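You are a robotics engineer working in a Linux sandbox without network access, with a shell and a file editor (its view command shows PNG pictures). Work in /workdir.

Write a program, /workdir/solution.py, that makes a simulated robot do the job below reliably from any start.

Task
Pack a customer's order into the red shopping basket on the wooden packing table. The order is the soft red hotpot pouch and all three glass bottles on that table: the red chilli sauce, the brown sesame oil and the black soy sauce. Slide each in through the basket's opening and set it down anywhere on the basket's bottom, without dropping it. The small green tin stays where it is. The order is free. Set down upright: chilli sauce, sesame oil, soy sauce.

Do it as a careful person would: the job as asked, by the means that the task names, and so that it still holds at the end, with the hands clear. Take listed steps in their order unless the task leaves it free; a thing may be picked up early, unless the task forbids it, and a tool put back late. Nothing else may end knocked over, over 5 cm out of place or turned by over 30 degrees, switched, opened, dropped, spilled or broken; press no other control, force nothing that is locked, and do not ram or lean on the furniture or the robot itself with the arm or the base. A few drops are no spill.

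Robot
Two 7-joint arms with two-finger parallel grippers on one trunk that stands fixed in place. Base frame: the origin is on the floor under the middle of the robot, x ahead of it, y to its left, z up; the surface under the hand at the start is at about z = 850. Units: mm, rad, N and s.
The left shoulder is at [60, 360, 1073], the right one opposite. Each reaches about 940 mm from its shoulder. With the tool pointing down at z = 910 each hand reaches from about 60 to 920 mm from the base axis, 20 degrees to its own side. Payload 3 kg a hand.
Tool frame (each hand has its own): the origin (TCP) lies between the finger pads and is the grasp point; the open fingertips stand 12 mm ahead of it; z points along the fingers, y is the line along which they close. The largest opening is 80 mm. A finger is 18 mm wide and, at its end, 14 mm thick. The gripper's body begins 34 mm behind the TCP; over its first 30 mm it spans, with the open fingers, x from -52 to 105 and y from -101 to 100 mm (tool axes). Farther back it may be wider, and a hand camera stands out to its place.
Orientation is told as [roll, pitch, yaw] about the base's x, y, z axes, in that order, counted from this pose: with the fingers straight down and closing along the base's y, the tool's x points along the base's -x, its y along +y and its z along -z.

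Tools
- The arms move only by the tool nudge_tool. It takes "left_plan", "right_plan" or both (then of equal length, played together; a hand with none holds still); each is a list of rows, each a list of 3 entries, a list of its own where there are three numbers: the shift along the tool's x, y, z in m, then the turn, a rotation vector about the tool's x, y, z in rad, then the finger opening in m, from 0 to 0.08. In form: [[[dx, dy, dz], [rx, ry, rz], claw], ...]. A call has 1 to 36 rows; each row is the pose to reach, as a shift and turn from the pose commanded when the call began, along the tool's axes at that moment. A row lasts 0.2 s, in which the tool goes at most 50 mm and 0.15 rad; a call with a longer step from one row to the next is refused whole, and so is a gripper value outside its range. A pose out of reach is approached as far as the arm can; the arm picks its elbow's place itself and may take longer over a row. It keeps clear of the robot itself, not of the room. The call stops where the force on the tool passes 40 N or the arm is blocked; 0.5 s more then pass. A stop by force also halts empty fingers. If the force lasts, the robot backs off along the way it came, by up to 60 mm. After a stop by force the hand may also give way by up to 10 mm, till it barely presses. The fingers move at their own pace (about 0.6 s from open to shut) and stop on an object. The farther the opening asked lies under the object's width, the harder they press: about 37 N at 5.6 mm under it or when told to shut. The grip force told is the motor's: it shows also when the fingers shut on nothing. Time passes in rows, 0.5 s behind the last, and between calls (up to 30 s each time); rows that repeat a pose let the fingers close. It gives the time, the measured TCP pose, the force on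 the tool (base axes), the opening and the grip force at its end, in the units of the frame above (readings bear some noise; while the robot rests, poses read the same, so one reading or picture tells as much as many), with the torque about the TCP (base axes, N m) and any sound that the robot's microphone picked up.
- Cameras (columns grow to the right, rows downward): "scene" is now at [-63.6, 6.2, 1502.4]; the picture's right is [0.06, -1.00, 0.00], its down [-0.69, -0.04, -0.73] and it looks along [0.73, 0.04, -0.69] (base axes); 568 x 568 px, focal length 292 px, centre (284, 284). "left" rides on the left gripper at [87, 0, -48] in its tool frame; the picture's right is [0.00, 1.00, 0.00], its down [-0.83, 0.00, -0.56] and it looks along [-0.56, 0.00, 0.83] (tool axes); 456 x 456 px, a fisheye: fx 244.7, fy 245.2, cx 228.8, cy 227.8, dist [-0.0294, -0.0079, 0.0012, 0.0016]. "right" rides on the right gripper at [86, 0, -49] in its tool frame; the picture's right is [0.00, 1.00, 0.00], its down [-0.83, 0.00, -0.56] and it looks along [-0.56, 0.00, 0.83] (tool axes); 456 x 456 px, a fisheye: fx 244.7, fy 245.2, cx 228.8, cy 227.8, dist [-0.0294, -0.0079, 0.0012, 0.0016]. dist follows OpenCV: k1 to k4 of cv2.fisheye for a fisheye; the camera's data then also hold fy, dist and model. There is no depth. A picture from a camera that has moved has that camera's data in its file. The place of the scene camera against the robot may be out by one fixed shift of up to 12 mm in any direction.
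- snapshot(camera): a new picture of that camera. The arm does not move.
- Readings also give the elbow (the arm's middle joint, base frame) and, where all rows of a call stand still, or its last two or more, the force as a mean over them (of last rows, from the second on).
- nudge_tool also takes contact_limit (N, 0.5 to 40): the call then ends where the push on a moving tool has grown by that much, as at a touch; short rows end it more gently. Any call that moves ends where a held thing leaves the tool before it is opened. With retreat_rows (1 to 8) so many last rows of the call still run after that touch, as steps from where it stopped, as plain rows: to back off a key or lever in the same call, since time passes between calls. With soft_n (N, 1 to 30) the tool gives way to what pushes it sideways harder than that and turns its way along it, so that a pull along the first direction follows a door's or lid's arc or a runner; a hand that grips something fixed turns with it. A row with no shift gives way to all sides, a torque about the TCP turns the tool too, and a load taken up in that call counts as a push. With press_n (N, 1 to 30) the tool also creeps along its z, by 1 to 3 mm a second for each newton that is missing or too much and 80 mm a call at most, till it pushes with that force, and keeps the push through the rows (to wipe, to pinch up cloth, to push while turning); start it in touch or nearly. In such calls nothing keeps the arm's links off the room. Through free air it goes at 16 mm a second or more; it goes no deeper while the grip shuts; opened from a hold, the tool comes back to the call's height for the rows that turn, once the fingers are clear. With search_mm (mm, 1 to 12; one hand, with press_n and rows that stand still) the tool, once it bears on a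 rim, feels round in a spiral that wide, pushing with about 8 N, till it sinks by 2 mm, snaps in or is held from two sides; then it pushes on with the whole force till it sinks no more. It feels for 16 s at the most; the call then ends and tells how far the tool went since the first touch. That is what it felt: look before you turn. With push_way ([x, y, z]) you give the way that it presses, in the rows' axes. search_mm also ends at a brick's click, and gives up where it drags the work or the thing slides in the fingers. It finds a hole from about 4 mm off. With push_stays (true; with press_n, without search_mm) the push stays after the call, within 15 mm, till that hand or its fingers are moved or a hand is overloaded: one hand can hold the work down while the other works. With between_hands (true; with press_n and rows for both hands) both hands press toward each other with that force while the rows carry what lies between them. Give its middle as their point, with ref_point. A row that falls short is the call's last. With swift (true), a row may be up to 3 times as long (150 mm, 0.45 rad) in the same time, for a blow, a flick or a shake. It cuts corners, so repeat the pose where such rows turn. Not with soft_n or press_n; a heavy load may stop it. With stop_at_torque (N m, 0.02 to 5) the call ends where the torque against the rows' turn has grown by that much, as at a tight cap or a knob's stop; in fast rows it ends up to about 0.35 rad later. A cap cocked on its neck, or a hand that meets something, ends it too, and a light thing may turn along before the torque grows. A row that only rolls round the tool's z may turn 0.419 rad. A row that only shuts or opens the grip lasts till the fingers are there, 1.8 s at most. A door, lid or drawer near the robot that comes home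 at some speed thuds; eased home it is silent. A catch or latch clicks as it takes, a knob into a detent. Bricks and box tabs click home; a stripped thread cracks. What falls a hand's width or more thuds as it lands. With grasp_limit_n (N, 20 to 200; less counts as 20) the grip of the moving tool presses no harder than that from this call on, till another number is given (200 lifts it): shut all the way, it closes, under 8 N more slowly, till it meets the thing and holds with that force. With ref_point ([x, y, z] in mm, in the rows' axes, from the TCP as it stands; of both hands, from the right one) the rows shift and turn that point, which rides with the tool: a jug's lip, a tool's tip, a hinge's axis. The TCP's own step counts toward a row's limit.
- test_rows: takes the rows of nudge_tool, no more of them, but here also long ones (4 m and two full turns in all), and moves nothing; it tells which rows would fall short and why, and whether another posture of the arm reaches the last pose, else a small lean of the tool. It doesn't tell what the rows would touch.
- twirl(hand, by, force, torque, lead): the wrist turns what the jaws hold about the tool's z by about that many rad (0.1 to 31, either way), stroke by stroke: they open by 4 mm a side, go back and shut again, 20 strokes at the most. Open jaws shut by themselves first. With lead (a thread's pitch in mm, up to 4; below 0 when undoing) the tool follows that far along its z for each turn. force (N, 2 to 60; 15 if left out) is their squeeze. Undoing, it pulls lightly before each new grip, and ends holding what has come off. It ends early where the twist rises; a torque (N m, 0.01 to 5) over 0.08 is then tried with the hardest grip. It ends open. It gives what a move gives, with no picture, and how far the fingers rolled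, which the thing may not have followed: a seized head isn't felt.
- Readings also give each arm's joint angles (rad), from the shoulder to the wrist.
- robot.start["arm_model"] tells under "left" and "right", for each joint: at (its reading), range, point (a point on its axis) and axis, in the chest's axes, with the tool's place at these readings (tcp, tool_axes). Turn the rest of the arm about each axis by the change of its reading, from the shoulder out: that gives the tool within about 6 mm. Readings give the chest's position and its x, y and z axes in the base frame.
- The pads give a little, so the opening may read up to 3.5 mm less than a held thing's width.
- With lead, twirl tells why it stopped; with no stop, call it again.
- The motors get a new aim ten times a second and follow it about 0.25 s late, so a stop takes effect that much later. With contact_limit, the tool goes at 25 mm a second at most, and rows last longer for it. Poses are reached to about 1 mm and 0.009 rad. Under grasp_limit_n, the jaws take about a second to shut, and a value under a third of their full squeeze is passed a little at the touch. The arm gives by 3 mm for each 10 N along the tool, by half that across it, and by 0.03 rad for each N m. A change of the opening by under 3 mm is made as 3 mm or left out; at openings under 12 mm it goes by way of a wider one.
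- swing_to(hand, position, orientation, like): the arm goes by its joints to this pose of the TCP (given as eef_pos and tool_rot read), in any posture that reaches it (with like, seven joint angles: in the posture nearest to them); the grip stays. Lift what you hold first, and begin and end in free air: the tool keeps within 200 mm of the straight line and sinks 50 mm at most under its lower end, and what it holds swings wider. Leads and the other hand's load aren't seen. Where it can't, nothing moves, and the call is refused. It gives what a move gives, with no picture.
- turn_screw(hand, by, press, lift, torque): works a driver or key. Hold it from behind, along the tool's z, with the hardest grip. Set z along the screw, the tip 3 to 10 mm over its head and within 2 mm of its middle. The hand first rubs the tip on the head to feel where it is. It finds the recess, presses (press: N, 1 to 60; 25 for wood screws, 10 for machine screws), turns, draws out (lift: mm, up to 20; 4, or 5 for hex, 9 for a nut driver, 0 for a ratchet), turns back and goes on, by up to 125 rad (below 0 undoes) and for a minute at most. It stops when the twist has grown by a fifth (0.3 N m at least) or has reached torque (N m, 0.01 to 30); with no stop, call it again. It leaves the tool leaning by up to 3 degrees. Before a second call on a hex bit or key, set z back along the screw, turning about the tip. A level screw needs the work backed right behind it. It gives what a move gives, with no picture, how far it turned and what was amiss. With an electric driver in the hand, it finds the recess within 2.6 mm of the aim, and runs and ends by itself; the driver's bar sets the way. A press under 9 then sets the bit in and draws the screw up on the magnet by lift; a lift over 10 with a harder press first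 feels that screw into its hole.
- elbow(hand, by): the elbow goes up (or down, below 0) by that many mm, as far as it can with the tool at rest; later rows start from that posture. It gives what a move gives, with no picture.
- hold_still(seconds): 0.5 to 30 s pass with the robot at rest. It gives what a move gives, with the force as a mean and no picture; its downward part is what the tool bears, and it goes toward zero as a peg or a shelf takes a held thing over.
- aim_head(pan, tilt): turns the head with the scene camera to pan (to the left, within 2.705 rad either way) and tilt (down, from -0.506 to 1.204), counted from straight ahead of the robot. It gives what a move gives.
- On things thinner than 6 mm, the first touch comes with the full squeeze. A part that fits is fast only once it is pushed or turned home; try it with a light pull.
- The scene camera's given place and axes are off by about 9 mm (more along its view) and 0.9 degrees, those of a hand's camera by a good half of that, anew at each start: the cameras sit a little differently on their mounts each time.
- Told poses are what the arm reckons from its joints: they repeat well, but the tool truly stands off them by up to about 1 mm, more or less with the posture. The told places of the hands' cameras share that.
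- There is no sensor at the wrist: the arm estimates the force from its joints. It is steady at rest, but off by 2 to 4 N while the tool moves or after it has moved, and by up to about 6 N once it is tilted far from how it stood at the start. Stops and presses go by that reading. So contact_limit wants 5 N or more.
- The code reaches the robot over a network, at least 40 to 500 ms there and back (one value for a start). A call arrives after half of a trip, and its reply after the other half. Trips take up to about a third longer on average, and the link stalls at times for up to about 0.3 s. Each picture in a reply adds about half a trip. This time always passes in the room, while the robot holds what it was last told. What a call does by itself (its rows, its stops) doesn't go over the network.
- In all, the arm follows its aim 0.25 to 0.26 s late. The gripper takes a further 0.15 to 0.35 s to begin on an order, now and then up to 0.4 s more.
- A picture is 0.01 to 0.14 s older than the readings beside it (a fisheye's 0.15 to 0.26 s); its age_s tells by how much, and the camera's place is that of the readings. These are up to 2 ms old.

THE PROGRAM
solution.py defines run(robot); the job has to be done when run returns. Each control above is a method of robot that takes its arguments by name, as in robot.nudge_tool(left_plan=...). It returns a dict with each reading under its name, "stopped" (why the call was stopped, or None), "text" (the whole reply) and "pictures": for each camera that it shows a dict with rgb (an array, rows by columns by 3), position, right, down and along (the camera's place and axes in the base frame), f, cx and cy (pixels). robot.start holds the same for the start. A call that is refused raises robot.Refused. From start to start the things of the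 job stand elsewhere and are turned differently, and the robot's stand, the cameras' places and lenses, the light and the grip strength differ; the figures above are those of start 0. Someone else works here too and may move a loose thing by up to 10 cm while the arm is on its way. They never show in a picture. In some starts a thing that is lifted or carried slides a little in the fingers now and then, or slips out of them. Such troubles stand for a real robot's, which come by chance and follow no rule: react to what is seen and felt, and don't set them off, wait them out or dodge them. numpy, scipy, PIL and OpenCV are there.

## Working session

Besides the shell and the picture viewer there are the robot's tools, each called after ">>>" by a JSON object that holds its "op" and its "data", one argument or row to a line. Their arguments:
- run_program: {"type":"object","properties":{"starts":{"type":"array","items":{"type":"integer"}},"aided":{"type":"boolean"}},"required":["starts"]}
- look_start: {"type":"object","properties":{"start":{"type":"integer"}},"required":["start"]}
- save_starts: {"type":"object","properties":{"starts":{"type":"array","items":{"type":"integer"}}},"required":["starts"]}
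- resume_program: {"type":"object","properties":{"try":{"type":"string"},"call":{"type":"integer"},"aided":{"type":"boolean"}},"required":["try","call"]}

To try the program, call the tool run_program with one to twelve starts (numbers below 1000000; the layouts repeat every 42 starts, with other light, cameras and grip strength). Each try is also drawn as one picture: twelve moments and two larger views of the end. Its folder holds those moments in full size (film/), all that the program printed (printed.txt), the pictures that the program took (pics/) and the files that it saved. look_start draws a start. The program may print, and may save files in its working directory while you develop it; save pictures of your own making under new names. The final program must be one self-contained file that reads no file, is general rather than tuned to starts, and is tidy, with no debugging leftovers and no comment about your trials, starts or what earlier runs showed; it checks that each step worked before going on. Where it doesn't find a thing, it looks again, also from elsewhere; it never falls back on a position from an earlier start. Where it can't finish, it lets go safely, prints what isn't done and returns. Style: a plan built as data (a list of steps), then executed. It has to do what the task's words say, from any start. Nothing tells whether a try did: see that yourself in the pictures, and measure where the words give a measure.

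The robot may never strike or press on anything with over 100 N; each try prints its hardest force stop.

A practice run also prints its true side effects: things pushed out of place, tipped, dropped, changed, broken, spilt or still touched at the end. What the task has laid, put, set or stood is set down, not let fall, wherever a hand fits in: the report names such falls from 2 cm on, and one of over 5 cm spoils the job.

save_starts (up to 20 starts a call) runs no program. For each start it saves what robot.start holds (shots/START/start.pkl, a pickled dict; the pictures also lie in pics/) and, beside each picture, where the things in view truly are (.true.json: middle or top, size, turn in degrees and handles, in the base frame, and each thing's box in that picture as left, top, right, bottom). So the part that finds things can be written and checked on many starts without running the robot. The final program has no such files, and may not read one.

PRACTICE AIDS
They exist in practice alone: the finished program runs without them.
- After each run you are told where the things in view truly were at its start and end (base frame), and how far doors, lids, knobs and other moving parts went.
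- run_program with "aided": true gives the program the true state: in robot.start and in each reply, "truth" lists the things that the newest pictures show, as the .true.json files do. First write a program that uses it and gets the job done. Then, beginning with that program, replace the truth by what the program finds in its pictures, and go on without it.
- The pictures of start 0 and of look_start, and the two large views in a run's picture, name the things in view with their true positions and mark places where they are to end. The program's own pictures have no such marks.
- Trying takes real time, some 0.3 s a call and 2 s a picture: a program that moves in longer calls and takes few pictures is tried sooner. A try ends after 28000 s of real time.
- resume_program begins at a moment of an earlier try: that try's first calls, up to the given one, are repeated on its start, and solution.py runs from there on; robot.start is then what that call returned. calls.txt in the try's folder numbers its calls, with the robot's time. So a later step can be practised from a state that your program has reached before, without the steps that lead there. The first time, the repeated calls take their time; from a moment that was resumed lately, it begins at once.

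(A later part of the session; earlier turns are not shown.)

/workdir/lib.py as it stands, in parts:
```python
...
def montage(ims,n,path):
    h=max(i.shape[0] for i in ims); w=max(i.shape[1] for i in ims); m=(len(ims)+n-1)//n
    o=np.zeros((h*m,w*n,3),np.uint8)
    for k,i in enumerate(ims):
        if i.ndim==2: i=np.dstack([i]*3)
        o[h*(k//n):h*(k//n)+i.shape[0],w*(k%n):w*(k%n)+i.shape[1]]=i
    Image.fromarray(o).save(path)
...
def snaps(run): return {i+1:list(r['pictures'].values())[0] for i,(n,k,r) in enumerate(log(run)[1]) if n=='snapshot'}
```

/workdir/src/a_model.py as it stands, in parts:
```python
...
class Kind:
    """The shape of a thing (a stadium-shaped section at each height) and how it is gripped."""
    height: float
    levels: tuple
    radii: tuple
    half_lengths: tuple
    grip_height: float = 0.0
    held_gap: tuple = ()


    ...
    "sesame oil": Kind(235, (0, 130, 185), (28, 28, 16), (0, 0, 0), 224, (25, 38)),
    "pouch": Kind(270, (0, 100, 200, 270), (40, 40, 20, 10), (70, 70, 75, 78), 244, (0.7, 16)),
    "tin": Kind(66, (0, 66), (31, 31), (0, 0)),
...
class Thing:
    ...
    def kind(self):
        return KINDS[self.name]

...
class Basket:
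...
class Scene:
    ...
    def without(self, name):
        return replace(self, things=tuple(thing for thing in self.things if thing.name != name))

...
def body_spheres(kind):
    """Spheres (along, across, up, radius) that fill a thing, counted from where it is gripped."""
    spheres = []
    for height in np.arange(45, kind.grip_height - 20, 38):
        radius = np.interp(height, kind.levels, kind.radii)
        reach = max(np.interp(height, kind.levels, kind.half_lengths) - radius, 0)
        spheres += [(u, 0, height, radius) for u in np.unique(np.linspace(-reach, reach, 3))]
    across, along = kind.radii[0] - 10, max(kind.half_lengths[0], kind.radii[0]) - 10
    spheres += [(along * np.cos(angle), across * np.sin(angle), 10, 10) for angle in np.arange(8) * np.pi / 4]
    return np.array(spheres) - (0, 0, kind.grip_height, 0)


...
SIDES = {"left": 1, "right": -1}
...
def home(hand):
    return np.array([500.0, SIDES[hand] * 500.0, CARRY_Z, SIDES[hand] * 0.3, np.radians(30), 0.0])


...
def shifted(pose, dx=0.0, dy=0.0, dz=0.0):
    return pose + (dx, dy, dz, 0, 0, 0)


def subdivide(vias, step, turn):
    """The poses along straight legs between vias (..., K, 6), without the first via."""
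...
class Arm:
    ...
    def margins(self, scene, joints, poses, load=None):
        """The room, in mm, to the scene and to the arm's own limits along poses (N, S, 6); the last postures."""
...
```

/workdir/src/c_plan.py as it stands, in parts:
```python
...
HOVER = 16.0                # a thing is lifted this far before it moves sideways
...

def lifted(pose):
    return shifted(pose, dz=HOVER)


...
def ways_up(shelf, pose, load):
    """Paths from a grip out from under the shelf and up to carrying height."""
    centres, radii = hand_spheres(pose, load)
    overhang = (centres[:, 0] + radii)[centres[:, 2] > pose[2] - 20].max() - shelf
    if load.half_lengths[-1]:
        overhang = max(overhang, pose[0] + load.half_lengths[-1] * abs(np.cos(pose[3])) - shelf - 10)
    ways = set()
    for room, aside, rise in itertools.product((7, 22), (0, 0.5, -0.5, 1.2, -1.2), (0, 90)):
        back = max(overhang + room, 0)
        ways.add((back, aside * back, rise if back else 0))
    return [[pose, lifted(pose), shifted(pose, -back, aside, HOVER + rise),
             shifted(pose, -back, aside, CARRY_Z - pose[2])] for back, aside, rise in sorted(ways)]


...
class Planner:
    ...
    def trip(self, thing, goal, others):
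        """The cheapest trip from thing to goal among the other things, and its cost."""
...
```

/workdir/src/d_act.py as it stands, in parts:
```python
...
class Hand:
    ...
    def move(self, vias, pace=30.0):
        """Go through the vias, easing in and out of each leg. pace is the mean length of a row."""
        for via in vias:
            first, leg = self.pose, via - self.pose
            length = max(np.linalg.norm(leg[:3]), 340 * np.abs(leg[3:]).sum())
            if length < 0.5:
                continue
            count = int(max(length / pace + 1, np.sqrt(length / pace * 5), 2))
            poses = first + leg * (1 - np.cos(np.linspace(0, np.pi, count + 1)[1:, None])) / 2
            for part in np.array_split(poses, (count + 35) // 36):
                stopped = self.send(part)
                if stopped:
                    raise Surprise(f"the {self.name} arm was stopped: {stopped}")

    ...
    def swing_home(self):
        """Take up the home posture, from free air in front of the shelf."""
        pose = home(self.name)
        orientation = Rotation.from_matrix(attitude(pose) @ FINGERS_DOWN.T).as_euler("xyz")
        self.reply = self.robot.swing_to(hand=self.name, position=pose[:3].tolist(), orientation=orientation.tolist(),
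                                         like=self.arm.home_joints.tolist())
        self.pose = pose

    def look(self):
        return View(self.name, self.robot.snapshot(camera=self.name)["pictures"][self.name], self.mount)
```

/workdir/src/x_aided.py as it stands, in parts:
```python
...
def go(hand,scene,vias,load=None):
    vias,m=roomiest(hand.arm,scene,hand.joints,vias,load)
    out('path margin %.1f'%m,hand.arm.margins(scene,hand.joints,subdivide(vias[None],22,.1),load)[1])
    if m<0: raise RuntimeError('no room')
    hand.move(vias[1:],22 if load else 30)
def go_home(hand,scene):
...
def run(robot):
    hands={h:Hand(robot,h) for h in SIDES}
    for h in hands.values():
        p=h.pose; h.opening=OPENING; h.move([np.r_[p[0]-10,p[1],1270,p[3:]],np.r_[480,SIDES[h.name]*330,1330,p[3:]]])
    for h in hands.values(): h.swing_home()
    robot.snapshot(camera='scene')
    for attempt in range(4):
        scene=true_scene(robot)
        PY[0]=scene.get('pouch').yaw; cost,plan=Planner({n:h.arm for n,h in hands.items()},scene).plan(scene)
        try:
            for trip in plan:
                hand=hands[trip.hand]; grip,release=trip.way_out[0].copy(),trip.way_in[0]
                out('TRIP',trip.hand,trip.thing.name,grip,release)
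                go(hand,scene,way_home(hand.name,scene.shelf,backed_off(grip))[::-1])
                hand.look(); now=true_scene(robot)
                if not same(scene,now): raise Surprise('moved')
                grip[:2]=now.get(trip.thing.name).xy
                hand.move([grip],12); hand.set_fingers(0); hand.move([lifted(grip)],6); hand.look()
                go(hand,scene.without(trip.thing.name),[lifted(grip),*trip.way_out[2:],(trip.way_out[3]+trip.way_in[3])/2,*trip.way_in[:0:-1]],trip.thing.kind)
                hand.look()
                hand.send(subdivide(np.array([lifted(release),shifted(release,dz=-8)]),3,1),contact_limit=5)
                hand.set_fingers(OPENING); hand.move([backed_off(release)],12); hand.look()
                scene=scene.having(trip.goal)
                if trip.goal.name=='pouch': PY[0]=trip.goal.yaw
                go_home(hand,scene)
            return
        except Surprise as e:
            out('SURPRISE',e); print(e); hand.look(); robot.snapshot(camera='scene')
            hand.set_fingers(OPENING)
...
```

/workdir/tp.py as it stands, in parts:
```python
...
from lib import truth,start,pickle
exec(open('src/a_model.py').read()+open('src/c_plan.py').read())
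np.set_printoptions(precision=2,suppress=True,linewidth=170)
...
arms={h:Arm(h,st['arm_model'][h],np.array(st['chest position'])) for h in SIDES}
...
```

```bash
cd /workdir && grep -B3 -A3 SURPRISE runs/009_start4/out.txt | cut -c1-150; grep TRIP runs/009_start4/out.txt | cut -c1-150; python3 - <<'E'
s=open('src/a_model.py').read()
s=s.replace('''    held_gap: tuple = ()
''','''    held_gap: tuple = ()    # the least and the greatest opening of fingers that hold it
    sag: float = 0.0        # how far it stretches when it hangs
''').replace('244, (0.7, 16))','244, (-1, 16), 12)')
s=s.replace('return np.array(spheres) - (0, 0, kind.grip_height, 0)','return np.array(spheres) - (0, 0, kind.grip_height + kind.sag, 0)')
open('src/a_model.py','w').write(s)
s=open('src/c_plan.py').read()
s=s.replace('''def lifted(pose):
    return shifted(pose, dz=HOVER)''','''def lifted(pose, load):
    return shifted(pose, dz=HOVER + load.sag)''').replace('[[pose, lifted(pose), shifted(pose, -back, aside, HOVER + rise),','[[pose, lifted(pose, load), shifted(lifted(pose, load), -back, aside, rise),')
open('src/c_plan.py','w').write(s)
s=open('src/x_aided.py').read()
s=s.replace('lifted(grip)','lifted(grip,trip.thing.kind)').replace('lifted(release)','lifted(release,trip.thing.kind)')
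s=s.replace("""    for h in hands.values(): h.swing_home()
""","""    for h in hands.values(): h.look(); h.swing_home()
    for h in hands.values():
        h.look(); sg=SIDES[h.name]
        for x,y,z,a,t in LOOKS: h.move([np.array([x,sg*y,z,sg*np.radians(a),np.radians(t),0])]); h.look()
        h.move([home(h.name)])
        if np.abs(h.joints-h.arm.home_joints).max()>.15: h.swing_home()
""").replace("PY=[0.]","PY=[0.]\nLOOKS=((610,440,1280,15,52),(460,240,1372,10,30),(610,130,1270,-15,52),(560,-40,1372,-30,33))")
s=s.replace("hand.move([lifted(grip,trip.thing.kind)],6); hand.look()","hand.move([lifted(grip,trip.thing.kind)],6)")
s=s.replace("""                go(hand,scene.without(trip.thing.name),[lifted(grip,trip.thing.kind),*trip.way_out[2:],(trip.way_out[3]+trip.way_in[3])/2,*trip.way_in[:0:-1]],trip.thing.kind)
                hand.look()
""","""                go(hand,scene.without(trip.thing.name),[lifted(grip,trip.thing.kind),*trip.way_out[2:],(trip.way_out[3]+trip.way_in[3])/2,*trip.way_in[:0:-1]],trip.thing.kind)
""").replace("    hand.move(vias[1:],22 if load else 30)","""    if load: hand.move(vias[1:-2],22); hand.look(); hand.move(vias[-2:],22)
    else: hand.move(vias[1:],30)""").replace("            return\n","            for h in hands.values(): h.look()\n            return\n")
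open('src/x_aided.py','w').write(s)
E
cat > t7.py <<'E'
from tp import *
sc=Scene(980.,Basket(700,-200,0),())
for h,a in arms.items():
    sg=SIDES[h]; V=np.array([home(h)]+[[x,sg*y,z,sg*np.radians(b),np.radians(t),0] for x,y,z,b,t in ((610,440,1280,15,52),(460,240,1372,10,30),(610,130,1270,-15,52),(560,-40,1372,-30,33))]+[home(h)])
    m,q=a.margins(sc,a.home_joints,subdivide(V[None],22,.1)); print(m.min(),m.argmin(),m.shape,q)
E
python3 t7.py; cat src/a_model.py src/b_see.py src/c_plan.py src/d_act.py src/x_aided.py src/dev_log.py > solution.py; python3 -c "import solution; print('ok')"; python3 tp.py 5 6 9
```

```text
58 nudge r [620.1, -41.1, 1175.4] F [-1.0, 1.1, 2.3] gap 57.9 0.1 q [-0.08  0.05  0.65  1.88 -0.37  0.85 -2.38] 132.4 
59 nudge r [619.6, -29.8, 1150.2] F [-0.6, 0.0, -0.6] gap 57.9 0.0 q [-0.06  0.09  0.66  1.91 -0.44  0.8  -2.31] 133.7 
60 snapshot {'camera': 'right'}
SURPRISE moved
61 snapshot {'camera': 'right'}
62 snapshot {'camera': 'scene'}
63 nudge r [619.4, -29.4, 1150.5] F [-0.4, -0.2, 0.5] gap 57.9 0.1 q [-0.06  0.09  0.66  1.91 -0.44  0.8  -2.31] 137.6 
TRIP right chilli sauce [ 771.     84.   1087.      0.56    0.49    0.  ] [ 760.56 -411.33 1091.     -0.07    0.49    0.  ]
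TRIP left pouch [ 950.    148.   1094.      0.02    0.89    0.  ] [ 640.    -30.   1094.     -0.      0.89    0.  ]
TRIP right pouch [ 640.    -30.   1094.      0.      0.49    0.  ] [ 651.2  -395.52 1098.     -1.34    0.49    0.  ]
TRIP left soy sauce [ 943.    250.   1087.      0.14    0.89    0.  ] [ 724.57 -255.43 1091.     -1.01    0.89    0.  ]
TRIP right pouch [ 668.    -18.   1094.      0.      0.49    0.  ] [ 651.2  -395.52 1098.     -1.34    0.49    0.  ]
TRIP left sesame oil [ 799.    197.   1074.     -0.22    0.63    0.  ] [ 597.44 -202.67 1078.     -0.55    0.63    0.  ]
23.62105423815972 6 (1, 66) [[-0.29 -0.54 -0.02  2.01 -0.01  1.15 -3.14]]
23.618274974215222 6 (1, 66) [[-0.29 -0.54 -0.02  2.01 -0.01  1.15 -3.14]]
ok
5 cost 11.7 8s R chi l28 h44>12 (776,-209) | L soy l44 h-13>-49 (786,-130) | R pou l44 h1>-52 r18>0 (705,-333) | L ses l36 h48>-53 (675,-116)
6 cost 11.4 8s R chi l44 h54>11 (853,-202) | L ses l44 h17>-33 (822,-128) | L soy l44 h3>-54 (719,-172) | L pou l51 h-2>-22 (719,-28)
9 cost 9.1 7s R chi l28 h26>7 (607,-296) | R pou l28 h-0>6 (578,-403) | R ses l28 h44>-32 (778,-391) | R soy l36 h50>-9 (766,-280)
```

```bash
cd /workdir && sed -n '/TRIP left pouch/,/TRIP right pouch/p' runs/009_start4/out.txt | cut -c1-150 | sed 's/q \[.*\]//' | tail -32; python3 - <<'E'
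from lib import *
a=snaps('009_start4'); print(list(a)); b=snaps('009_start0'); print(list(b))
montage([a[k]['rgb'] for k in list(a) if 35<k<61]+[b[k]['rgb'] for k in list(b) if 150<k<176][:5],5,'v/a.png')
E
```

```text
38 nudge l [952.0, 149.1, 1095.5] F [-3.2, 2.1, -1.0] gap 1.5 37.8  91.1 
   T hotpot bas [953.0, 146.0, 985.0] None tilt None 1120.0
39 nudge l [952.2, 149.3, 1110.1] F [0.6, -0.1, -6.1] gap 1.1 38.2  92.7 
   T hotpot bas [956.0, 148.0, 999.0] None tilt None 1135.0
40 snapshot {'camera': 'left'}
   T hotpot bas [956.0, 150.0, 999.0] None tilt None 1135.0
path margin 23.7 [[ 0.28  0.22  0.38  1.91 -1.23  0.58 -1.6 ]]
41 nudge l [697.9, 19.6, 1220.2] F [0.0, 2.1, -6.8] gap 1.1 38.1  97.4 
   T hotpot bas [702.0, 18.0, 1109.0] None tilt None 1245.0
42 nudge l [681.9, 9.8, 1365.3] F [0.0, 1.0, -5.2] gap 0.0 30.1  100.0 
   T hotpot bas [693.0, 11.0, 1255.0] None tilt None 1396.0
43 nudge l [661.2, -7.8, 1372.9] F [-0.7, 1.6, -4.5] gap 0.0 29.5  101.3 
   T hotpot bas [672.0, -12.0, 1263.0] None tilt None 1403.0
44 nudge l [656.3, 23.7, 1375.0] F [-0.6, 2.6, -6.2] gap 0.0 29.3  102.8 
   T hotpot bas [667.0, 33.0, 1266.0] None tilt None 1407.0
45 nudge l [642.8, -29.8, 1110.7] F [-1.2, 2.1, -4.7] gap 0.0 33.4  106.3 
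   T hotpot bas [651.0, -29.0, 999.0] None tilt None 1138.0
46 snapshot {'camera': 'left'}
   T hotpot bas [656.0, -28.0, 1000.0] None tilt None 1142.0
47 nudge l [643.0, -29.8, 1094.7] F [-0.2, 0.5, -1.8] gap 0.0 29.7  109.5 stopped in row 8 (left hand): t
   T hotpot bas [656.0, -27.0, 987.0] None tilt None 1128.0
48 nudge l [641.9, -30.2, 1094.9] F [0.2, 0.5, -2.0] gap 58.3 0.1  111.8 
   T hotpot bas [668.0, -18.0, 984.0] None tilt None 1119.0
49 nudge l [607.8, -30.3, 1150.2] F [-0.7, 0.3, 0.4] gap 58.3 0.1  113.9 
50 snapshot {'camera': 'left'}
path margin 26.4 [[ 0.24 -0.59 -0.36  2.   -0.31  1.19 -2.92]]
51 nudge l [594.7, -12.8, 1224.4] F [-0.7, 0.7, -1.0] gap 58.3 0.1  116.3 
52 nudge l [578.8, 5.5, 1269.2] F [0.1, 1.1, -2.1] gap 58.3 0.1  117.6 
53 nudge l [531.7, 234.2, 1330.2] F [1.5, 1.4, -0.5] gap 58.3 0.0  120.3 
54 nudge l [497.0, 500.5, 1370.1] F [0.7, 1.7, -1.4] gap 58.3 0.2  123.3 
55 swing l [500.0, 499.9, 1371.8] F [-0.2, 1.6, -1.5] gap 58.3 0.1  125.2 
TRIP right pouch [ 640.    -30.   1094.      0.      0.49    0.  ] [ 651.2  -395.52 1098.     -1.34    0.49    0.  ]
[7, 12, 16, 23, 27, 36, 40, 46, 50, 60, 61, 62, 68, 73, 77, 84, 88, 97, 101, 107, 111, 121, 125, 132, 136]
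[7, 11, 15, 21, 25, 33, 37, 44, 48, 57, 61, 67, 71, 80, 84, 91, 95, 105, 109, 115, 119, 127, 131, 138, 142, 151, 155, 161, 165, 175, 179, 186, 190]
```

View /workdir/v/a.png

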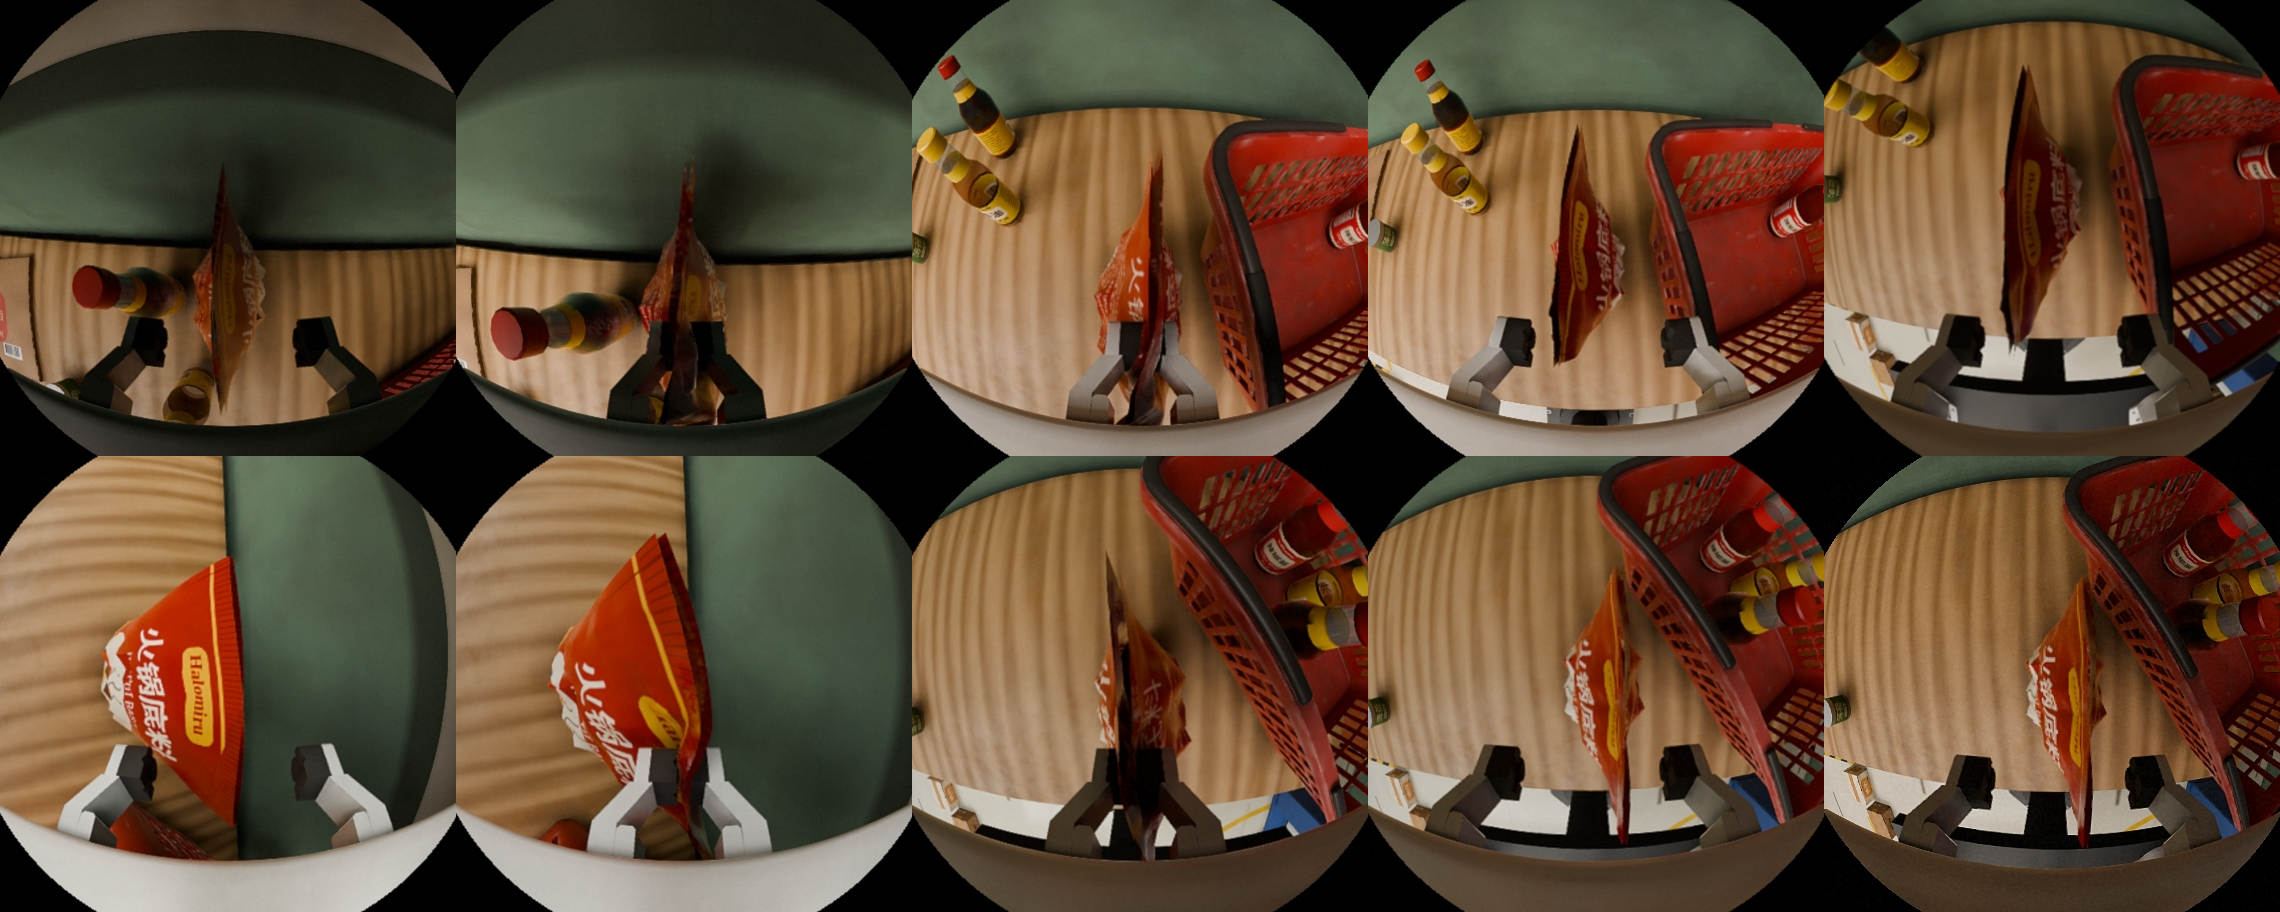

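```bash
cd /workdir && python3 - <<'E'
s=open('src/d_act.py').read()
s=s.replace('count = int(max(length / pace + 1, np.sqrt(length / pace * 5), 2))','count = int(max(length / pace + 1, np.sqrt(length) * (0.4 if self.opening else 1.0), 2))')
open('src/d_act.py','w').write(s)
E
cat src/a_model.py src/b_see.py src/c_plan.py src/d_act.py src/x_aided.py src/dev_log.py > solution.py; python3 -c "import solution; print('ok')"
```

```text
ok
```

>>> {"op": "run_program", "data": {
  "starts": [5,6,8,9,10,11,14,15,16,17],
  "aided": true
}}

```text
start 5: the program ran to its end; ended at 257 s after 132 calls; force stops 0; side effects: none; picture: runs/010_start5/film.png
truly, at the start (base frame, mm): chilli sauce bottle middle [570.0, 128.0, 975.0], turned 0.0 degrees; basket top [716.0, -242.0, 854.0], turned 83.0 degrees; sesame oil bottle middle [490.0, 361.0, 968.0], turned -172.0 degrees; hotpot base pouch middle [783.0, 187.0, 985.0], turned -179.0 degrees; soy sauce bottle middle [623.0, 232.0, 975.0], turned -163.0 degrees; shopping basket right handle middle [734.0, -81.0, 1084.0], turned to 90.0 degrees (shut 90.0, open -12.0); shopping basket middle [716.0, -242.0, 965.0], turned 83.0 degrees; shopping basket left handle middle [696.0, -403.0, 1084.0], turned to 90.0 degrees (shut 90.0, open -12.0); mint tin middle [570.0, 428.0, 883.0], turned 0.0 degrees; small dark soy carton middle [900.0, -200.0, 1470.0], turned -91.0 degrees
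truly, at the end (base frame, mm): chilli sauce bottle middle [777.0, -209.0, 979.0], turned -32.0 degrees; basket top [716.0, -242.0, 854.0], turned 83.0 degrees; sesame oil bottle middle [672.0, -116.0, 971.0], turned 87.0 degrees; hotpot base pouch middle [675.0, -318.0, 988.0]; soy sauce bottle middle [787.0, -130.0, 979.0], turned 161.0 degrees; shopping basket left handle middle [696.0, -403.0, 1084.0], turned to 90.0 degrees (shut 90.0, open -12.0); small noodle carton middle [900.0, 360.0, 1470.0], turned -86.0 degrees; small cooking wine carton middle [900.0, 640.0, 1470.0], turned -89.0 degrees
truly, parts that move: shopping basket right handle turns from 90 (shut) to -12 (open) degrees: 90 at the start, 90 to 90 on the way, 90 at the end; shopping basket left handle turns from 90 (shut) to -12 (open) degrees: 90 at the start, 90 to 90 on the way, 90 at the end; packing table third bay top drawer slides from 0 (shut) to 336 (open) mm: 0 at the start, 0 to 0 on the way, 0 at the end
moved

start 6: the program ran to its end; ended at 265 s after 138 calls; force stops 0; side effects: none; picture: runs/010_start6/film.png
truly, at the start (base frame, mm): chilli sauce bottle middle [747.0, 200.0, 975.0], turned 0.0 degrees; sesame oil bottle middle [622.0, 533.0, 968.0], turned 3.0 degrees; hotpot base pouch middle [938.0, 224.0, 985.0], turned 178.0 degrees; soy sauce bottle middle [882.0, 402.0, 975.0], turned 106.0 degrees; shopping basket right handle middle [691.0, 36.0, 1084.0], turned to 90.0 degrees (shut 90.0, open -12.0); shopping basket middle [755.0, -113.0, 965.0], turned 113.0 degrees; shopping basket left handle middle [817.0, -263.0, 1084.0], turned to 90.0 degrees (shut 90.0, open -12.0); mint tin middle [747.0, 500.0, 883.0], turned 0.0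 degrees
truly, at the end (base frame, mm): chilli sauce bottle middle [657.0, -24.0, 979.0], turned -20.0 degrees; basket top [755.0, -113.0, 854.0], turned 113.0 degrees; sesame oil bottle middle [789.0, -53.0, 971.0], turned -44.0 degrees; hotpot base pouch middle [797.0, -217.0, 988.0]; soy sauce bottle middle [759.0, 20.0, 979.0], turned 78.0 degrees
truly, parts that move: shopping basket right handle turns from 90 (shut) to -12 (open) degrees: 90 at the start, 90 to 90 on the way, 90 at the end; shopping basket left handle turns from 90 (shut) to -12 (open) degrees: 90 at the start, 90 to 90 on the way, 90 at the end; packing table third bay top drawer slides from 0 (shut) to 336 (open) mm: 0 at the start, 0 to 0 on the way, 0 at the end
moved

start 8: the program ran to its end; ended at 274 s after 142 calls; force stops 0; side effects: none; picture: runs/010_start8/film.png
truly, at the start (base frame, mm): chilli sauce bottle middle [572.0, 112.0, 975.0], turned -177.0 degrees; basket top [703.0, -258.0, 854.0], turned -127.0 degrees; sesame oil bottle middle [412.0, 177.0, 968.0], turned 86.0 degrees; hotpot base pouch middle [737.0, 200.0, 985.0], turned 0.0 degrees; soy sauce bottle middle [715.0, 325.0, 975.0], turned 2.0 degrees; shopping basket right handle middle [607.0, -388.0, 1084.0], turned to 90.0 degrees (shut 90.0, open -12.0); shopping basket middle [703.0, -258.0, 965.0], turned -127.0 degrees; shopping basket left handle middle [801.0, -129.0, 1084.0], turned to 90.0 degrees (shut 90.0, open -12.0); small dark soy carton middle [850.0, -200.0, 1470.0], turned -91.0 degrees; small vinegar carton middle [850.0, 80.0, 1470.0], turned -91.0 degrees; mint tin middle [557.0, 500.0, 883.0], turned 0.0 degrees
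truly, at the end (base frame, mm): chilli sauce bottle middle [771.0, -260.0, 979.0], turned 148.0 degrees; basket top [703.0, -258.0, 854.0], turned -127.0 degrees; sesame oil bottle middle [683.0, -193.0, 971.0], turned 29.0 degrees; hotpot base pouch middle [631.0, -326.0, 988.0]; soy sauce bottle middle [730.0, -128.0, 979.0], turned -93.0 degrees; shopping basket right handle middle [607.0, -388.0, 1084.0], turned to 90.0 degrees (shut 90.0, open -12.0); small cooking wine carton middle [850.0, 640.0, 1470.0], turned -89.0 degrees; small noodle carton middle [850.0, 360.0, 1470.0], turned -86.0 degrees
truly, parts that move: shopping basket right handle turns from 90 (shut) to -12 (open) degrees: 90 at the start, 90 to 90 on the way, 90 at the end; shopping basket left handle turns from 90 (shut) to -12 (open) degrees: 90 at the start, 90 to 90 on the way, 90 at the end; packing table third bay top drawer slides from 0 (shut) to 336 (open) mm: 0 at the start, 0 to 0 on the way, 0 at the end

start 9: the program ran to its end; ended at 229 s after 122 calls; force stops 0; side effects: none; picture: runs/010_start9/film.png
truly, at the start (base frame, mm): chilli sauce bottle middle [630.0, -84.0, 975.0], turned 90.0 degrees; basket top [653.0, -348.0, 854.0], turned 6.0 degrees; sesame oil bottle middle [760.0, 21.0, 968.0], turned -180.0 degrees; hotpot base pouch middle [750.0, -62.0, 985.0], turned 0.0 degrees; soy sauce bottle middle [737.0, 110.0, 975.0], turned 24.0 degrees; shopping basket left handle middle [492.0, -365.0, 1084.0], turned to 90.0 degrees (shut 90.0, open -12.0); shopping basket middle [653.0, -348.0, 965.0], turned 6.0 degrees; shopping basket right handle middle [814.0, -329.0, 1084.0], turned to 90.0 degrees (shut 90.0, open -12.0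); mint tin middle [570.0, 238.0, 883.0], turned 0.0 degrees; small noodle carton middle [900.0, 260.0, 1470.0], turned -86.0 degrees
truly, at the end (base frame, mm): chilli sauce bottle middle [607.0, -296.0, 979.0], turned 71.0 degrees; sesame oil bottle middle [779.0, -390.0, 971.0], turned 104.0 degrees; hotpot base pouch middle [568.0, -403.0, 988.0]; soy sauce bottle middle [767.0, -280.0, 979.0], turned -33.0 degrees; shopping basket left handle middle [492.0, -365.0, 1084.0], turned to 90.0 degrees (shut 90.0, open -12.0); small cooking wine carton middle [900.0, 540.0, 1470.0], turned -89.0 degrees
truly, parts that move: shopping basket left handle turns from 90 (shut) to -12 (open) degrees: 90 at the start, 90 to 90 on the way, 90 at the end; shopping basket right handle turns from 90 (shut) to -12 (open) degrees: 90 at the start, 90 to 90 on the way, 90 at the end; packing table third bay top drawer slides from 0 (shut) to 336 (open) mm: 0 at the start, 0 to 0 on the way, 0 at the end

start 10: the program ran to its end; ended at 264 s after 119 calls; force stops 0; side effects: none; picture: runs/010_start10/film.png
truly, at the start (base frame, mm): chilli sauce bottle middle [452.0, 319.0, 975.0], turned 88.0 degrees; basket top [619.0, -268.0, 854.0], turned -142.0 degrees; sesame oil bottle middle [501.0, 223.0, 968.0], turned 89.0 degrees; hotpot base pouch middle [712.0, 139.0, 985.0], turned 0.0 degrees; soy sauce bottle middle [589.0, 299.0, 975.0], turned -162.0 degrees; shopping basket left handle middle [747.0, -169.0, 1084.0], turned to 90.0 degrees (shut 90.0, open -12.0); shopping basket right handle middle [493.0, -369.0, 1084.0], turned to 90.0 degrees (shut 90.0, open -12.0); shopping basket middle [619.0, -268.0, 965.0], turned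 -142.0 degrees; small dark soy carton middle [850.0, -250.0, 1470.0], turned -91.0 degrees; mint tin middle [454.0, 450.0, 883.0], turned 0.0 degrees; small vinegar carton middle [850.0, 30.0, 1470.0], turned -91.0 degrees
truly, at the end (base frame, mm): chilli sauce bottle middle [684.0, -288.0, 979.0], turned 33.0 degrees; basket top [619.0, -268.0, 854.0], turned -142.0 degrees; sesame oil bottle middle [747.0, -239.0, 971.0], turned 30.0 degrees; hotpot base pouch middle [553.0, -319.0, 988.0]; soy sauce bottle middle [682.0, -151.0, 979.0], turned 163.0 degrees; shopping basket right handle middle [493.0, -369.0, 1084.0], turned to 90.0 degrees (shut 90.0, open -12.0); small cooking wine carton middle [850.0, 590.0, 1470.0], turned -89.0 degrees; small noodle carton middle [850.0, 310.0, 1470.0], turned -86.0 degrees; small dark soy carton middle [850.0, -250.0, 1470.0], turned -91.0 degrees
truly, parts that move: shopping basket left handle turns from 90 (shut) to -12 (open) degrees: 90 at the start, 90 to 90 on the way, 90 at the end; shopping basket right handle turns from 90 (shut) to -12 (open) degrees: 90 at the start, 90 to 90 on the way, 90 at the end; packing table third bay top drawer slides from 0 (shut) to 336 (open) mm: 0 at the start, 0 to 0 on the way, 0 at the end

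start 11: the program ran to its end; ended at 341 s after 142 calls; force stops 0; side effects: none; picture: runs/010_start11/film.png
truly, at the start (base frame, mm): chilli sauce bottle middle [708.0, 208.0, 975.0], turned -90.0 degrees; basket top [746.0, -266.0, 854.0], turned -7.0 degrees; sesame oil bottle middle [558.0, 272.0, 968.0], turned 2.0 degrees; hotpot base pouch middle [800.0, 124.0, 985.0], turned 0.0 degrees; soy sauce bottle middle [740.0, 398.0, 975.0], turned 113.0 degrees; shopping basket left handle middle [586.0, -244.0, 1084.0], turned to 90.0 degrees (shut 90.0, open -12.0); shopping basket middle [746.0, -266.0, 965.0], turned -7.0 degrees; shopping basket right handle middle [907.0, -285.0, 1084.0], turned to 90.0 degrees (shut 90.0, open -12.0); mint tin middle [620.0, 424.0, 883.0], turned 0.0 degrees
truly, at the end (base frame, mm): chilli sauce bottle middle [620.0, -308.0, 979.0], turned -140.0 degrees; basket top [746.0, -266.0, 854.0], turned -7.0 degrees; sesame oil bottle middle [858.0, -336.0, 971.0], turned -97.0 degrees; hotpot base pouch middle [843.0, -226.0, 988.0]; soy sauce bottle middle [634.0, -199.0, 979.0], turned 66.0 degrees; shopping basket left handle middle [586.0, -244.0, 1084.0], turned to 90.0 degrees (shut 90.0, open -12.0)
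truly, parts that move: shopping basket left handle turns from 90 (shut) to -12 (open) degrees: 90 at the start, 90 to 90 on the way, 90 at the end; shopping basket right handle turns from 90 (shut) to -12 (open) degrees: 90 at the start, 90 to 90 on the way, 90 at the end; packing table third bay top drawer slides from 0 (shut) to 336 (open) mm: 0 at the start, 0 to 0 on the way, 0 at the end

start 14: the program ran to its end; ended at 253 s after 121 calls; force stops 0; side effects: none; picture: runs/010_start14/film.png
truly, at the start (base frame, mm): chilli sauce bottle middle [501.0, 340.0, 975.0], turned -89.0 degrees; basket top [670.0, -62.0, 854.0], turned 77.0 degrees; sesame oil bottle middle [500.0, 267.0, 968.0], turned -88.0 degrees; hotpot base pouch middle [650.0, 312.0, 985.0], turned -91.0 degrees; soy sauce bottle middle [743.0, 470.0, 975.0], turned 89.0 degrees; shopping basket right handle middle [706.0, 96.0, 1084.0], turned to 90.0 degrees (shut 90.0, open -12.0); shopping basket left handle middle [632.0, -219.0, 1084.0], turned to 90.0 degrees (shut 90.0, open -12.0); shopping basket middle [670.0, -62.0, 965.0], turned 77.0 degrees; mint tin middle [520.0, 579.0, 883.0], turned 0.0 degrees; small vinegar carton middle [850.0, 30.0, 1470.0], turned -91.0 degrees; small dark soy carton middle [850.0, -250.0, 1470.0], turned -91.0 degrees
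truly, at the end (base frame, mm): chilli sauce bottle middle [641.0, 68.0, 979.0], turned -113.0 degrees; sesame oil bottle middle [735.0, -36.0, 971.0], turned -118.0 degrees; hotpot base pouch middle [655.0, -169.0, 988.0]; soy sauce bottle middle [752.0, 42.0, 979.0], turned 55.0 degrees; small cooking wine carton middle [850.0, 590.0, 1470.0], turned -89.0 degrees; small noodle carton middle [850.0, 310.0, 1470.0], turned -86.0 degrees; shopping basket left handle middle [632.0, -219.0, 1084.0], turned to 90.0 degrees (shut 90.0, open -12.0); small dark soy carton middle [850.0, -250.0, 1470.0], turned -91.0 degrees
truly, parts that move: shopping basket right handle turns from 90 (shut) to -12 (open) degrees: 90 at the start, 90 to 90 on the way, 90 at the end; shopping basket left handle turns from 90 (shut) to -12 (open) degrees: 90 at the start, 90 to 90 on the way, 90 at the end; packing table third bay top drawer slides from 0 (shut) to 336 (open) mm: 0 at the start, 0 to 0 on the way, 0 at the end

start 15: the program ran to its end; ended at 244 s after 120 calls; force stops 0; side effects: none; picture: runs/010_start15/film.png
truly, at the start (base frame, mm): chilli sauce bottle middle [569.0, 150.0, 975.0], turned 0.0 degrees; basket top [583.0, -282.0, 854.0], turned -102.0 degrees; sesame oil bottle middle [493.0, 292.0, 968.0], turned 177.0 degrees; hotpot base pouch middle [749.0, 150.0, 985.0], turned 0.0 degrees; soy sauce bottle middle [697.0, 366.0, 975.0], turned -109.0 degrees; shopping basket left handle middle [618.0, -124.0, 1084.0], turned to 90.0 degrees (shut 90.0, open -12.0); shopping basket middle [583.0, -282.0, 965.0], turned -102.0 degrees; shopping basket right handle middle [550.0, -441.0, 1084.0], turned to 90.0 degrees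 (shut 90.0, open -12.0); mint tin middle [569.0, 450.0, 883.0], turned 0.0 degrees; packing table third bay top drawer middle [546.0, -171.0, 706.0], slid to 0.0 (shut 0.0, open 336.0)
truly, at the end (base frame, mm): chilli sauce bottle middle [662.0, -177.0, 979.0], turned -28.0 degrees; basket top [583.0, -282.0, 854.0], turned -102.0 degrees; sesame oil bottle middle [646.0, -254.0, 971.0], turned 130.0 degrees; hotpot base pouch middle [569.0, -386.0, 988.0]; soy sauce bottle middle [553.0, -153.0, 979.0], turned -156.0 degrees; shopping basket right handle middle [550.0, -441.0, 1084.0], turned to 90.0 degrees (shut 90.0, open -12.0); small cooking wine carton middle [850.0, 590.0, 1470.0], turned -89.0 degrees; small noodle carton middle [850.0, 310.0, 1470.0], turned -86.0 degrees; small dark soy carton middle [850.0, -250.0, 1470.0], turned -91.0 degrees
truly, parts that move: shopping basket left handle turns from 90 (shut) to -12 (open) degrees: 90 at the start, 90 to 90 on the way, 90 at the end; shopping basket right handle turns from 90 (shut) to -12 (open) degrees: 90 at the start, 90 to 90 on the way, 90 at the end; packing table third bay top drawer slides from 0 (shut) to 336 (open) mm: 0 at the start, 0 to 0 on the way, 0 at the end

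start 16: the program ran to its end; ended at 225 s after 122 calls; force stops 0; side effects: none; picture: runs/010_start16/film.png
truly, at the start (base frame, mm): chilli sauce bottle middle [577.0, 15.0, 975.0], turned 0.0 degrees; basket top [692.0, -307.0, 854.0], turned -35.0 degrees; sesame oil bottle middle [655.0, 296.0, 968.0], turned 11.0 degrees; hotpot base pouch middle [700.0, 21.0, 985.0], turned 0.0 degrees; soy sauce bottle middle [605.0, 409.0, 975.0], turned 90.0 degrees; shopping basket left handle middle [560.0, -213.0, 1084.0], turned to 90.0 degrees (shut 90.0, open -12.0); shopping basket middle [692.0, -307.0, 965.0], turned -35.0 degrees; shopping basket right handle middle [825.0, -399.0, 1084.0], turned to 90.0 degrees (shut 90.0, open -12.0); mint tin middle [520.0, 321.0, 883.0], turned 0.0 degrees; small noodle carton middle [850.0, 310.0, 1470.0], turned -86.0 degrees; small dark soy carton middle [850.0, -250.0, 1470.0], turned -91.0 degrees; small vinegar carton middle [850.0, 30.0, 1470.0], turned -91.0 degrees; packing table third bay top drawer middle [546.0, -171.0, 706.0], slid to 0.0 (shut 0.0, open 336.0)
truly, at the end (base frame, mm): chilli sauce bottle middle [758.0, -422.0, 979.0], turned -41.0 degrees; sesame oil bottle middle [626.0, -191.0, 971.0], turned -42.0 degrees; hotpot base pouch middle [615.0, -299.0, 988.0]; soy sauce bottle middle [690.0, -240.0, 979.0], turned 27.0 degrees; small cooking wine carton middle [850.0, 590.0, 1470.0], turned -89.0 degrees; shopping basket left handle middle [560.0, -213.0, 1084.0], turned to 90.0 degrees (shut 90.0, open -12.0); small noodle carton middle [850.0, 310.0, 1470.0], turned -86.0 degrees; small dark soy carton middle [850.0, -250.0, 1470.0], turned -91.0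 degrees; shopping basket right handle middle [825.0, -399.0, 1084.0], turned to 90.0 degrees (shut 90.0, open -12.0)
truly, parts that move: shopping basket left handle turns from 90 (shut) to -12 (open) degrees: 90 at the start, 90 to 90 on the way, 90 at the end; shopping basket right handle turns from 90 (shut) to -12 (open) degrees: 90 at the start, 90 to 90 on the way, 90 at the end; packing table third bay top drawer slides from 0 (shut) to 336 (open) mm: 0 at the start, 0 to 0 on the way, 0 at the end

start 17: the program ran to its end; ended at 256 s after 121 calls; force stops 0; side effects: none; picture: runs/010_start17/film.png
truly, at the start (base frame, mm): chilli sauce bottle middle [515.0, 144.0, 975.0], turned -2.0 degrees; basket top [619.0, -248.0, 854.0], turned 52.0 degrees; sesame oil bottle middle [653.0, 288.0, 968.0], turned -5.0 degrees; hotpot base pouch middle [842.0, 354.0, 985.0], turned 0.0 degrees; soy sauce bottle middle [755.0, 183.0, 975.0], turned 21.0 degrees; shopping basket right handle middle [717.0, -119.0, 1084.0], turned to 90.0 degrees (shut 90.0, open -12.0); shopping basket left handle middle [519.0, -375.0, 1084.0], turned to 90.0 degrees (shut 90.0, open -12.0); shopping basket middle [619.0, -248.0, 965.0], turned 52.0 degrees; mint tin middle [709.0, 450.0, 883.0], turned 0.0 degrees; small noodle carton middle [900.0, 310.0, 1470.0], turned -86.0 degrees
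truly, at the end (base frame, mm): chilli sauce bottle middle [500.0, -308.0, 979.0], turned -43.0 degrees; basket top [619.0, -248.0, 854.0], turned 52.0 degrees; sesame oil bottle middle [549.0, -244.0, 971.0], turned -64.0 degrees; hotpot base pouch middle [687.0, -156.0, 988.0]; soy sauce bottle middle [638.0, -314.0, 979.0], turned -13.0 degrees; shopping basket left handle middle [519.0, -375.0, 1084.0], turned to 90.0 degrees (shut 90.0, open -12.0); small cooking wine carton middle [900.0, 590.0, 1470.0], turned -89.0 degrees
truly, parts that move: shopping basket right handle turns from 90 (shut) to -12 (open) degrees: 90 at the start, 90 to 90 on the way, 90 at the end; shopping basket left handle turns from 90 (shut) to -12 (open) degrees: 90 at the start, 90 to 90 on the way, 90 at the end; packing table third bay top drawer slides from 0 (shut) to 336 (open) mm: 0 at the start, 0 to 0 on the way, 0 at the end
```

```bash
cd /workdir && python3 sm.py 010_start{5,6,8,9,10,11,14,15,16,17} | grep -v "^[0-9]* . [cs][a-z ]* F[0-9]*: \[[0-9]*\]([-0-9,]*)t[01] g[0-9.]* down z[0-9]* touch$" | cut -c1-260
```

```text
== 010_start5 margins []
79 r hotpo F38: [79](5,3,-109)t g1.8 [80](5,8,-109)t g1.8 [82](-2,5,-108)t g1.0 [83](-5,6,-110)t g1.0 [84](-2,2,-109)t g1.0 [87](-6,5,-108)t g1.0 [88](-7,6,-102)t g1.0 down z1094 touch
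  MOVED 90 hotpot base pouch [692.0, -326.0, 991.0] None [677.0, -320.0, 988.0] None None 189.5
== 010_start6 margins []
36 l hotpo F34: [36](2,-1,-110)t g1.5 [37](6,1,-111)t g1.7 [38](8,2,-109)t g0.4 [39](3,4,-109)t g0.4 [40](5,-4,-109)t g0.8 [41](4,-11,-107)t g0.6 down z1093 touch
72 l sesam F34: [72](-4,-1,-106)t0 g30.9 [77](-2,2,-106)t0 g30.9 down z1078 touch
== 010_start8 margins []
  MOVED 123 hotpot base pouch [737.0, 200.0, 985.0] 0.0 [738.0, 204.0, 984.0] None None 238.7
124 r hotpo F28: [124](2,2,-110)t g1.7 [125](6,5,-117)t g1.7 [126](6,8,-113)t g1.7 [127](3,7,-114)t g1.9 [128](-10,-1,-136)t g0.7 [129](-4,3,-136)t g0.5 [131](-4,0,-136)t g0.5 [132](-5,2,-134)t g1.0 [133](-5,4,-127)t g1.0 down z1116 touch
  MOVED 135 hotpot base pouch [645.0, -341.0, 991.0] None [631.0, -327.0, 988.0] None None 268.2
  MOVED 136 hotpot base pouch [631.0, -327.0, 988.0] None [632.0, -323.0, 988.0] None None None
== 010_start9 margins []
  MOVED 57 hotpot base pouch [750.0, -62.0, 985.0] 0.0 [750.0, -58.0, 984.0] None None 101.5
58 r hotpo F35: [58](0,-1,-108)t g1.5 [59](3,-1,-111)t g1.5 [61](6,-2,-108)t g0.5 [62](2,-1,-108)t g0.0 [63](-1,-0,-109)t g0.0 [67](-4,-1,-106)t g0.0 down z1095 touch
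== 010_start10 margins []
80 r hotpo F20: [80](-1,-2,-108)t g1.8 [81](-1,-1,-111)t g1.8 [89](2,-1,-108)t g1.8 down z1097 touch
== 010_start11 margins []
  MOVED 58 hotpot base pouch [800.0, 124.0, 985.0] 0.0 [801.0, 129.0, 984.0] None None 140.2
59 r hotpo F35: [59](1,1,-111)t g1.6 [60](8,1,-112)t g1.8 [61](4,4,-112)t g1.1 [63](2,1,-113)t g1.1 [64](4,-2,-114)t g1.5 [66](8,-6,-114)t g1.1 [68](7,-4,-109)t g0.0 down z1098 touch
== 010_start14 margins []
  MOVED 101 hotpot base pouch [650.0, 312.0, 985.0] -91.0 [654.0, 312.0, 984.0] None None 206.7
102 l hotpo F41: [102](-1,1,-108)t g1.3 [103](-1,8,-112)t g1.3 [105](1,9,-108)t g0.9 [106](9,5,-110)t g1.1 [107](9,-6,-109)t g1.1 [109](5,-8,-109)t g1.1 [111](5,-8,-106)t g1.1 down z1097 touch
== 010_start15 margins []
78 r hotpo F41: [78](-1,-2,-110)t g1.7 [79](-9,-4,-121)t g1.7 [80](-4,-2,-122)t g0.8 [81](-14,-3,-117)t g0.3 [82](4,-2,-113)t g0.0 [83](7,-0,-115)t g0.8 [85](-3,2,-112)t g0.8 [87](-1,5,-109)t g0.6 down z1099 touch
== 010_start16 margins []
103 r hotpo F27: [103](-2,-2,-108)t g1.8 [107](-3,1,-110)t g1.8 [111](4,-3,-113)t g1.8 [112](5,-4,-108)t g1.8 down z1097 touch
== 010_start17 margins []
102 l hotpo F34: [102](3,-2,-109)t g1.7 [103](8,0,-111)t g1.7 [105](5,-0,-111)t g1.1 [106](2,-0,-113)t g1.1 [107](-1,-4,-116)t g0.8 [111](-0,-3,-112)t g0.8 down z1100 touch
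```

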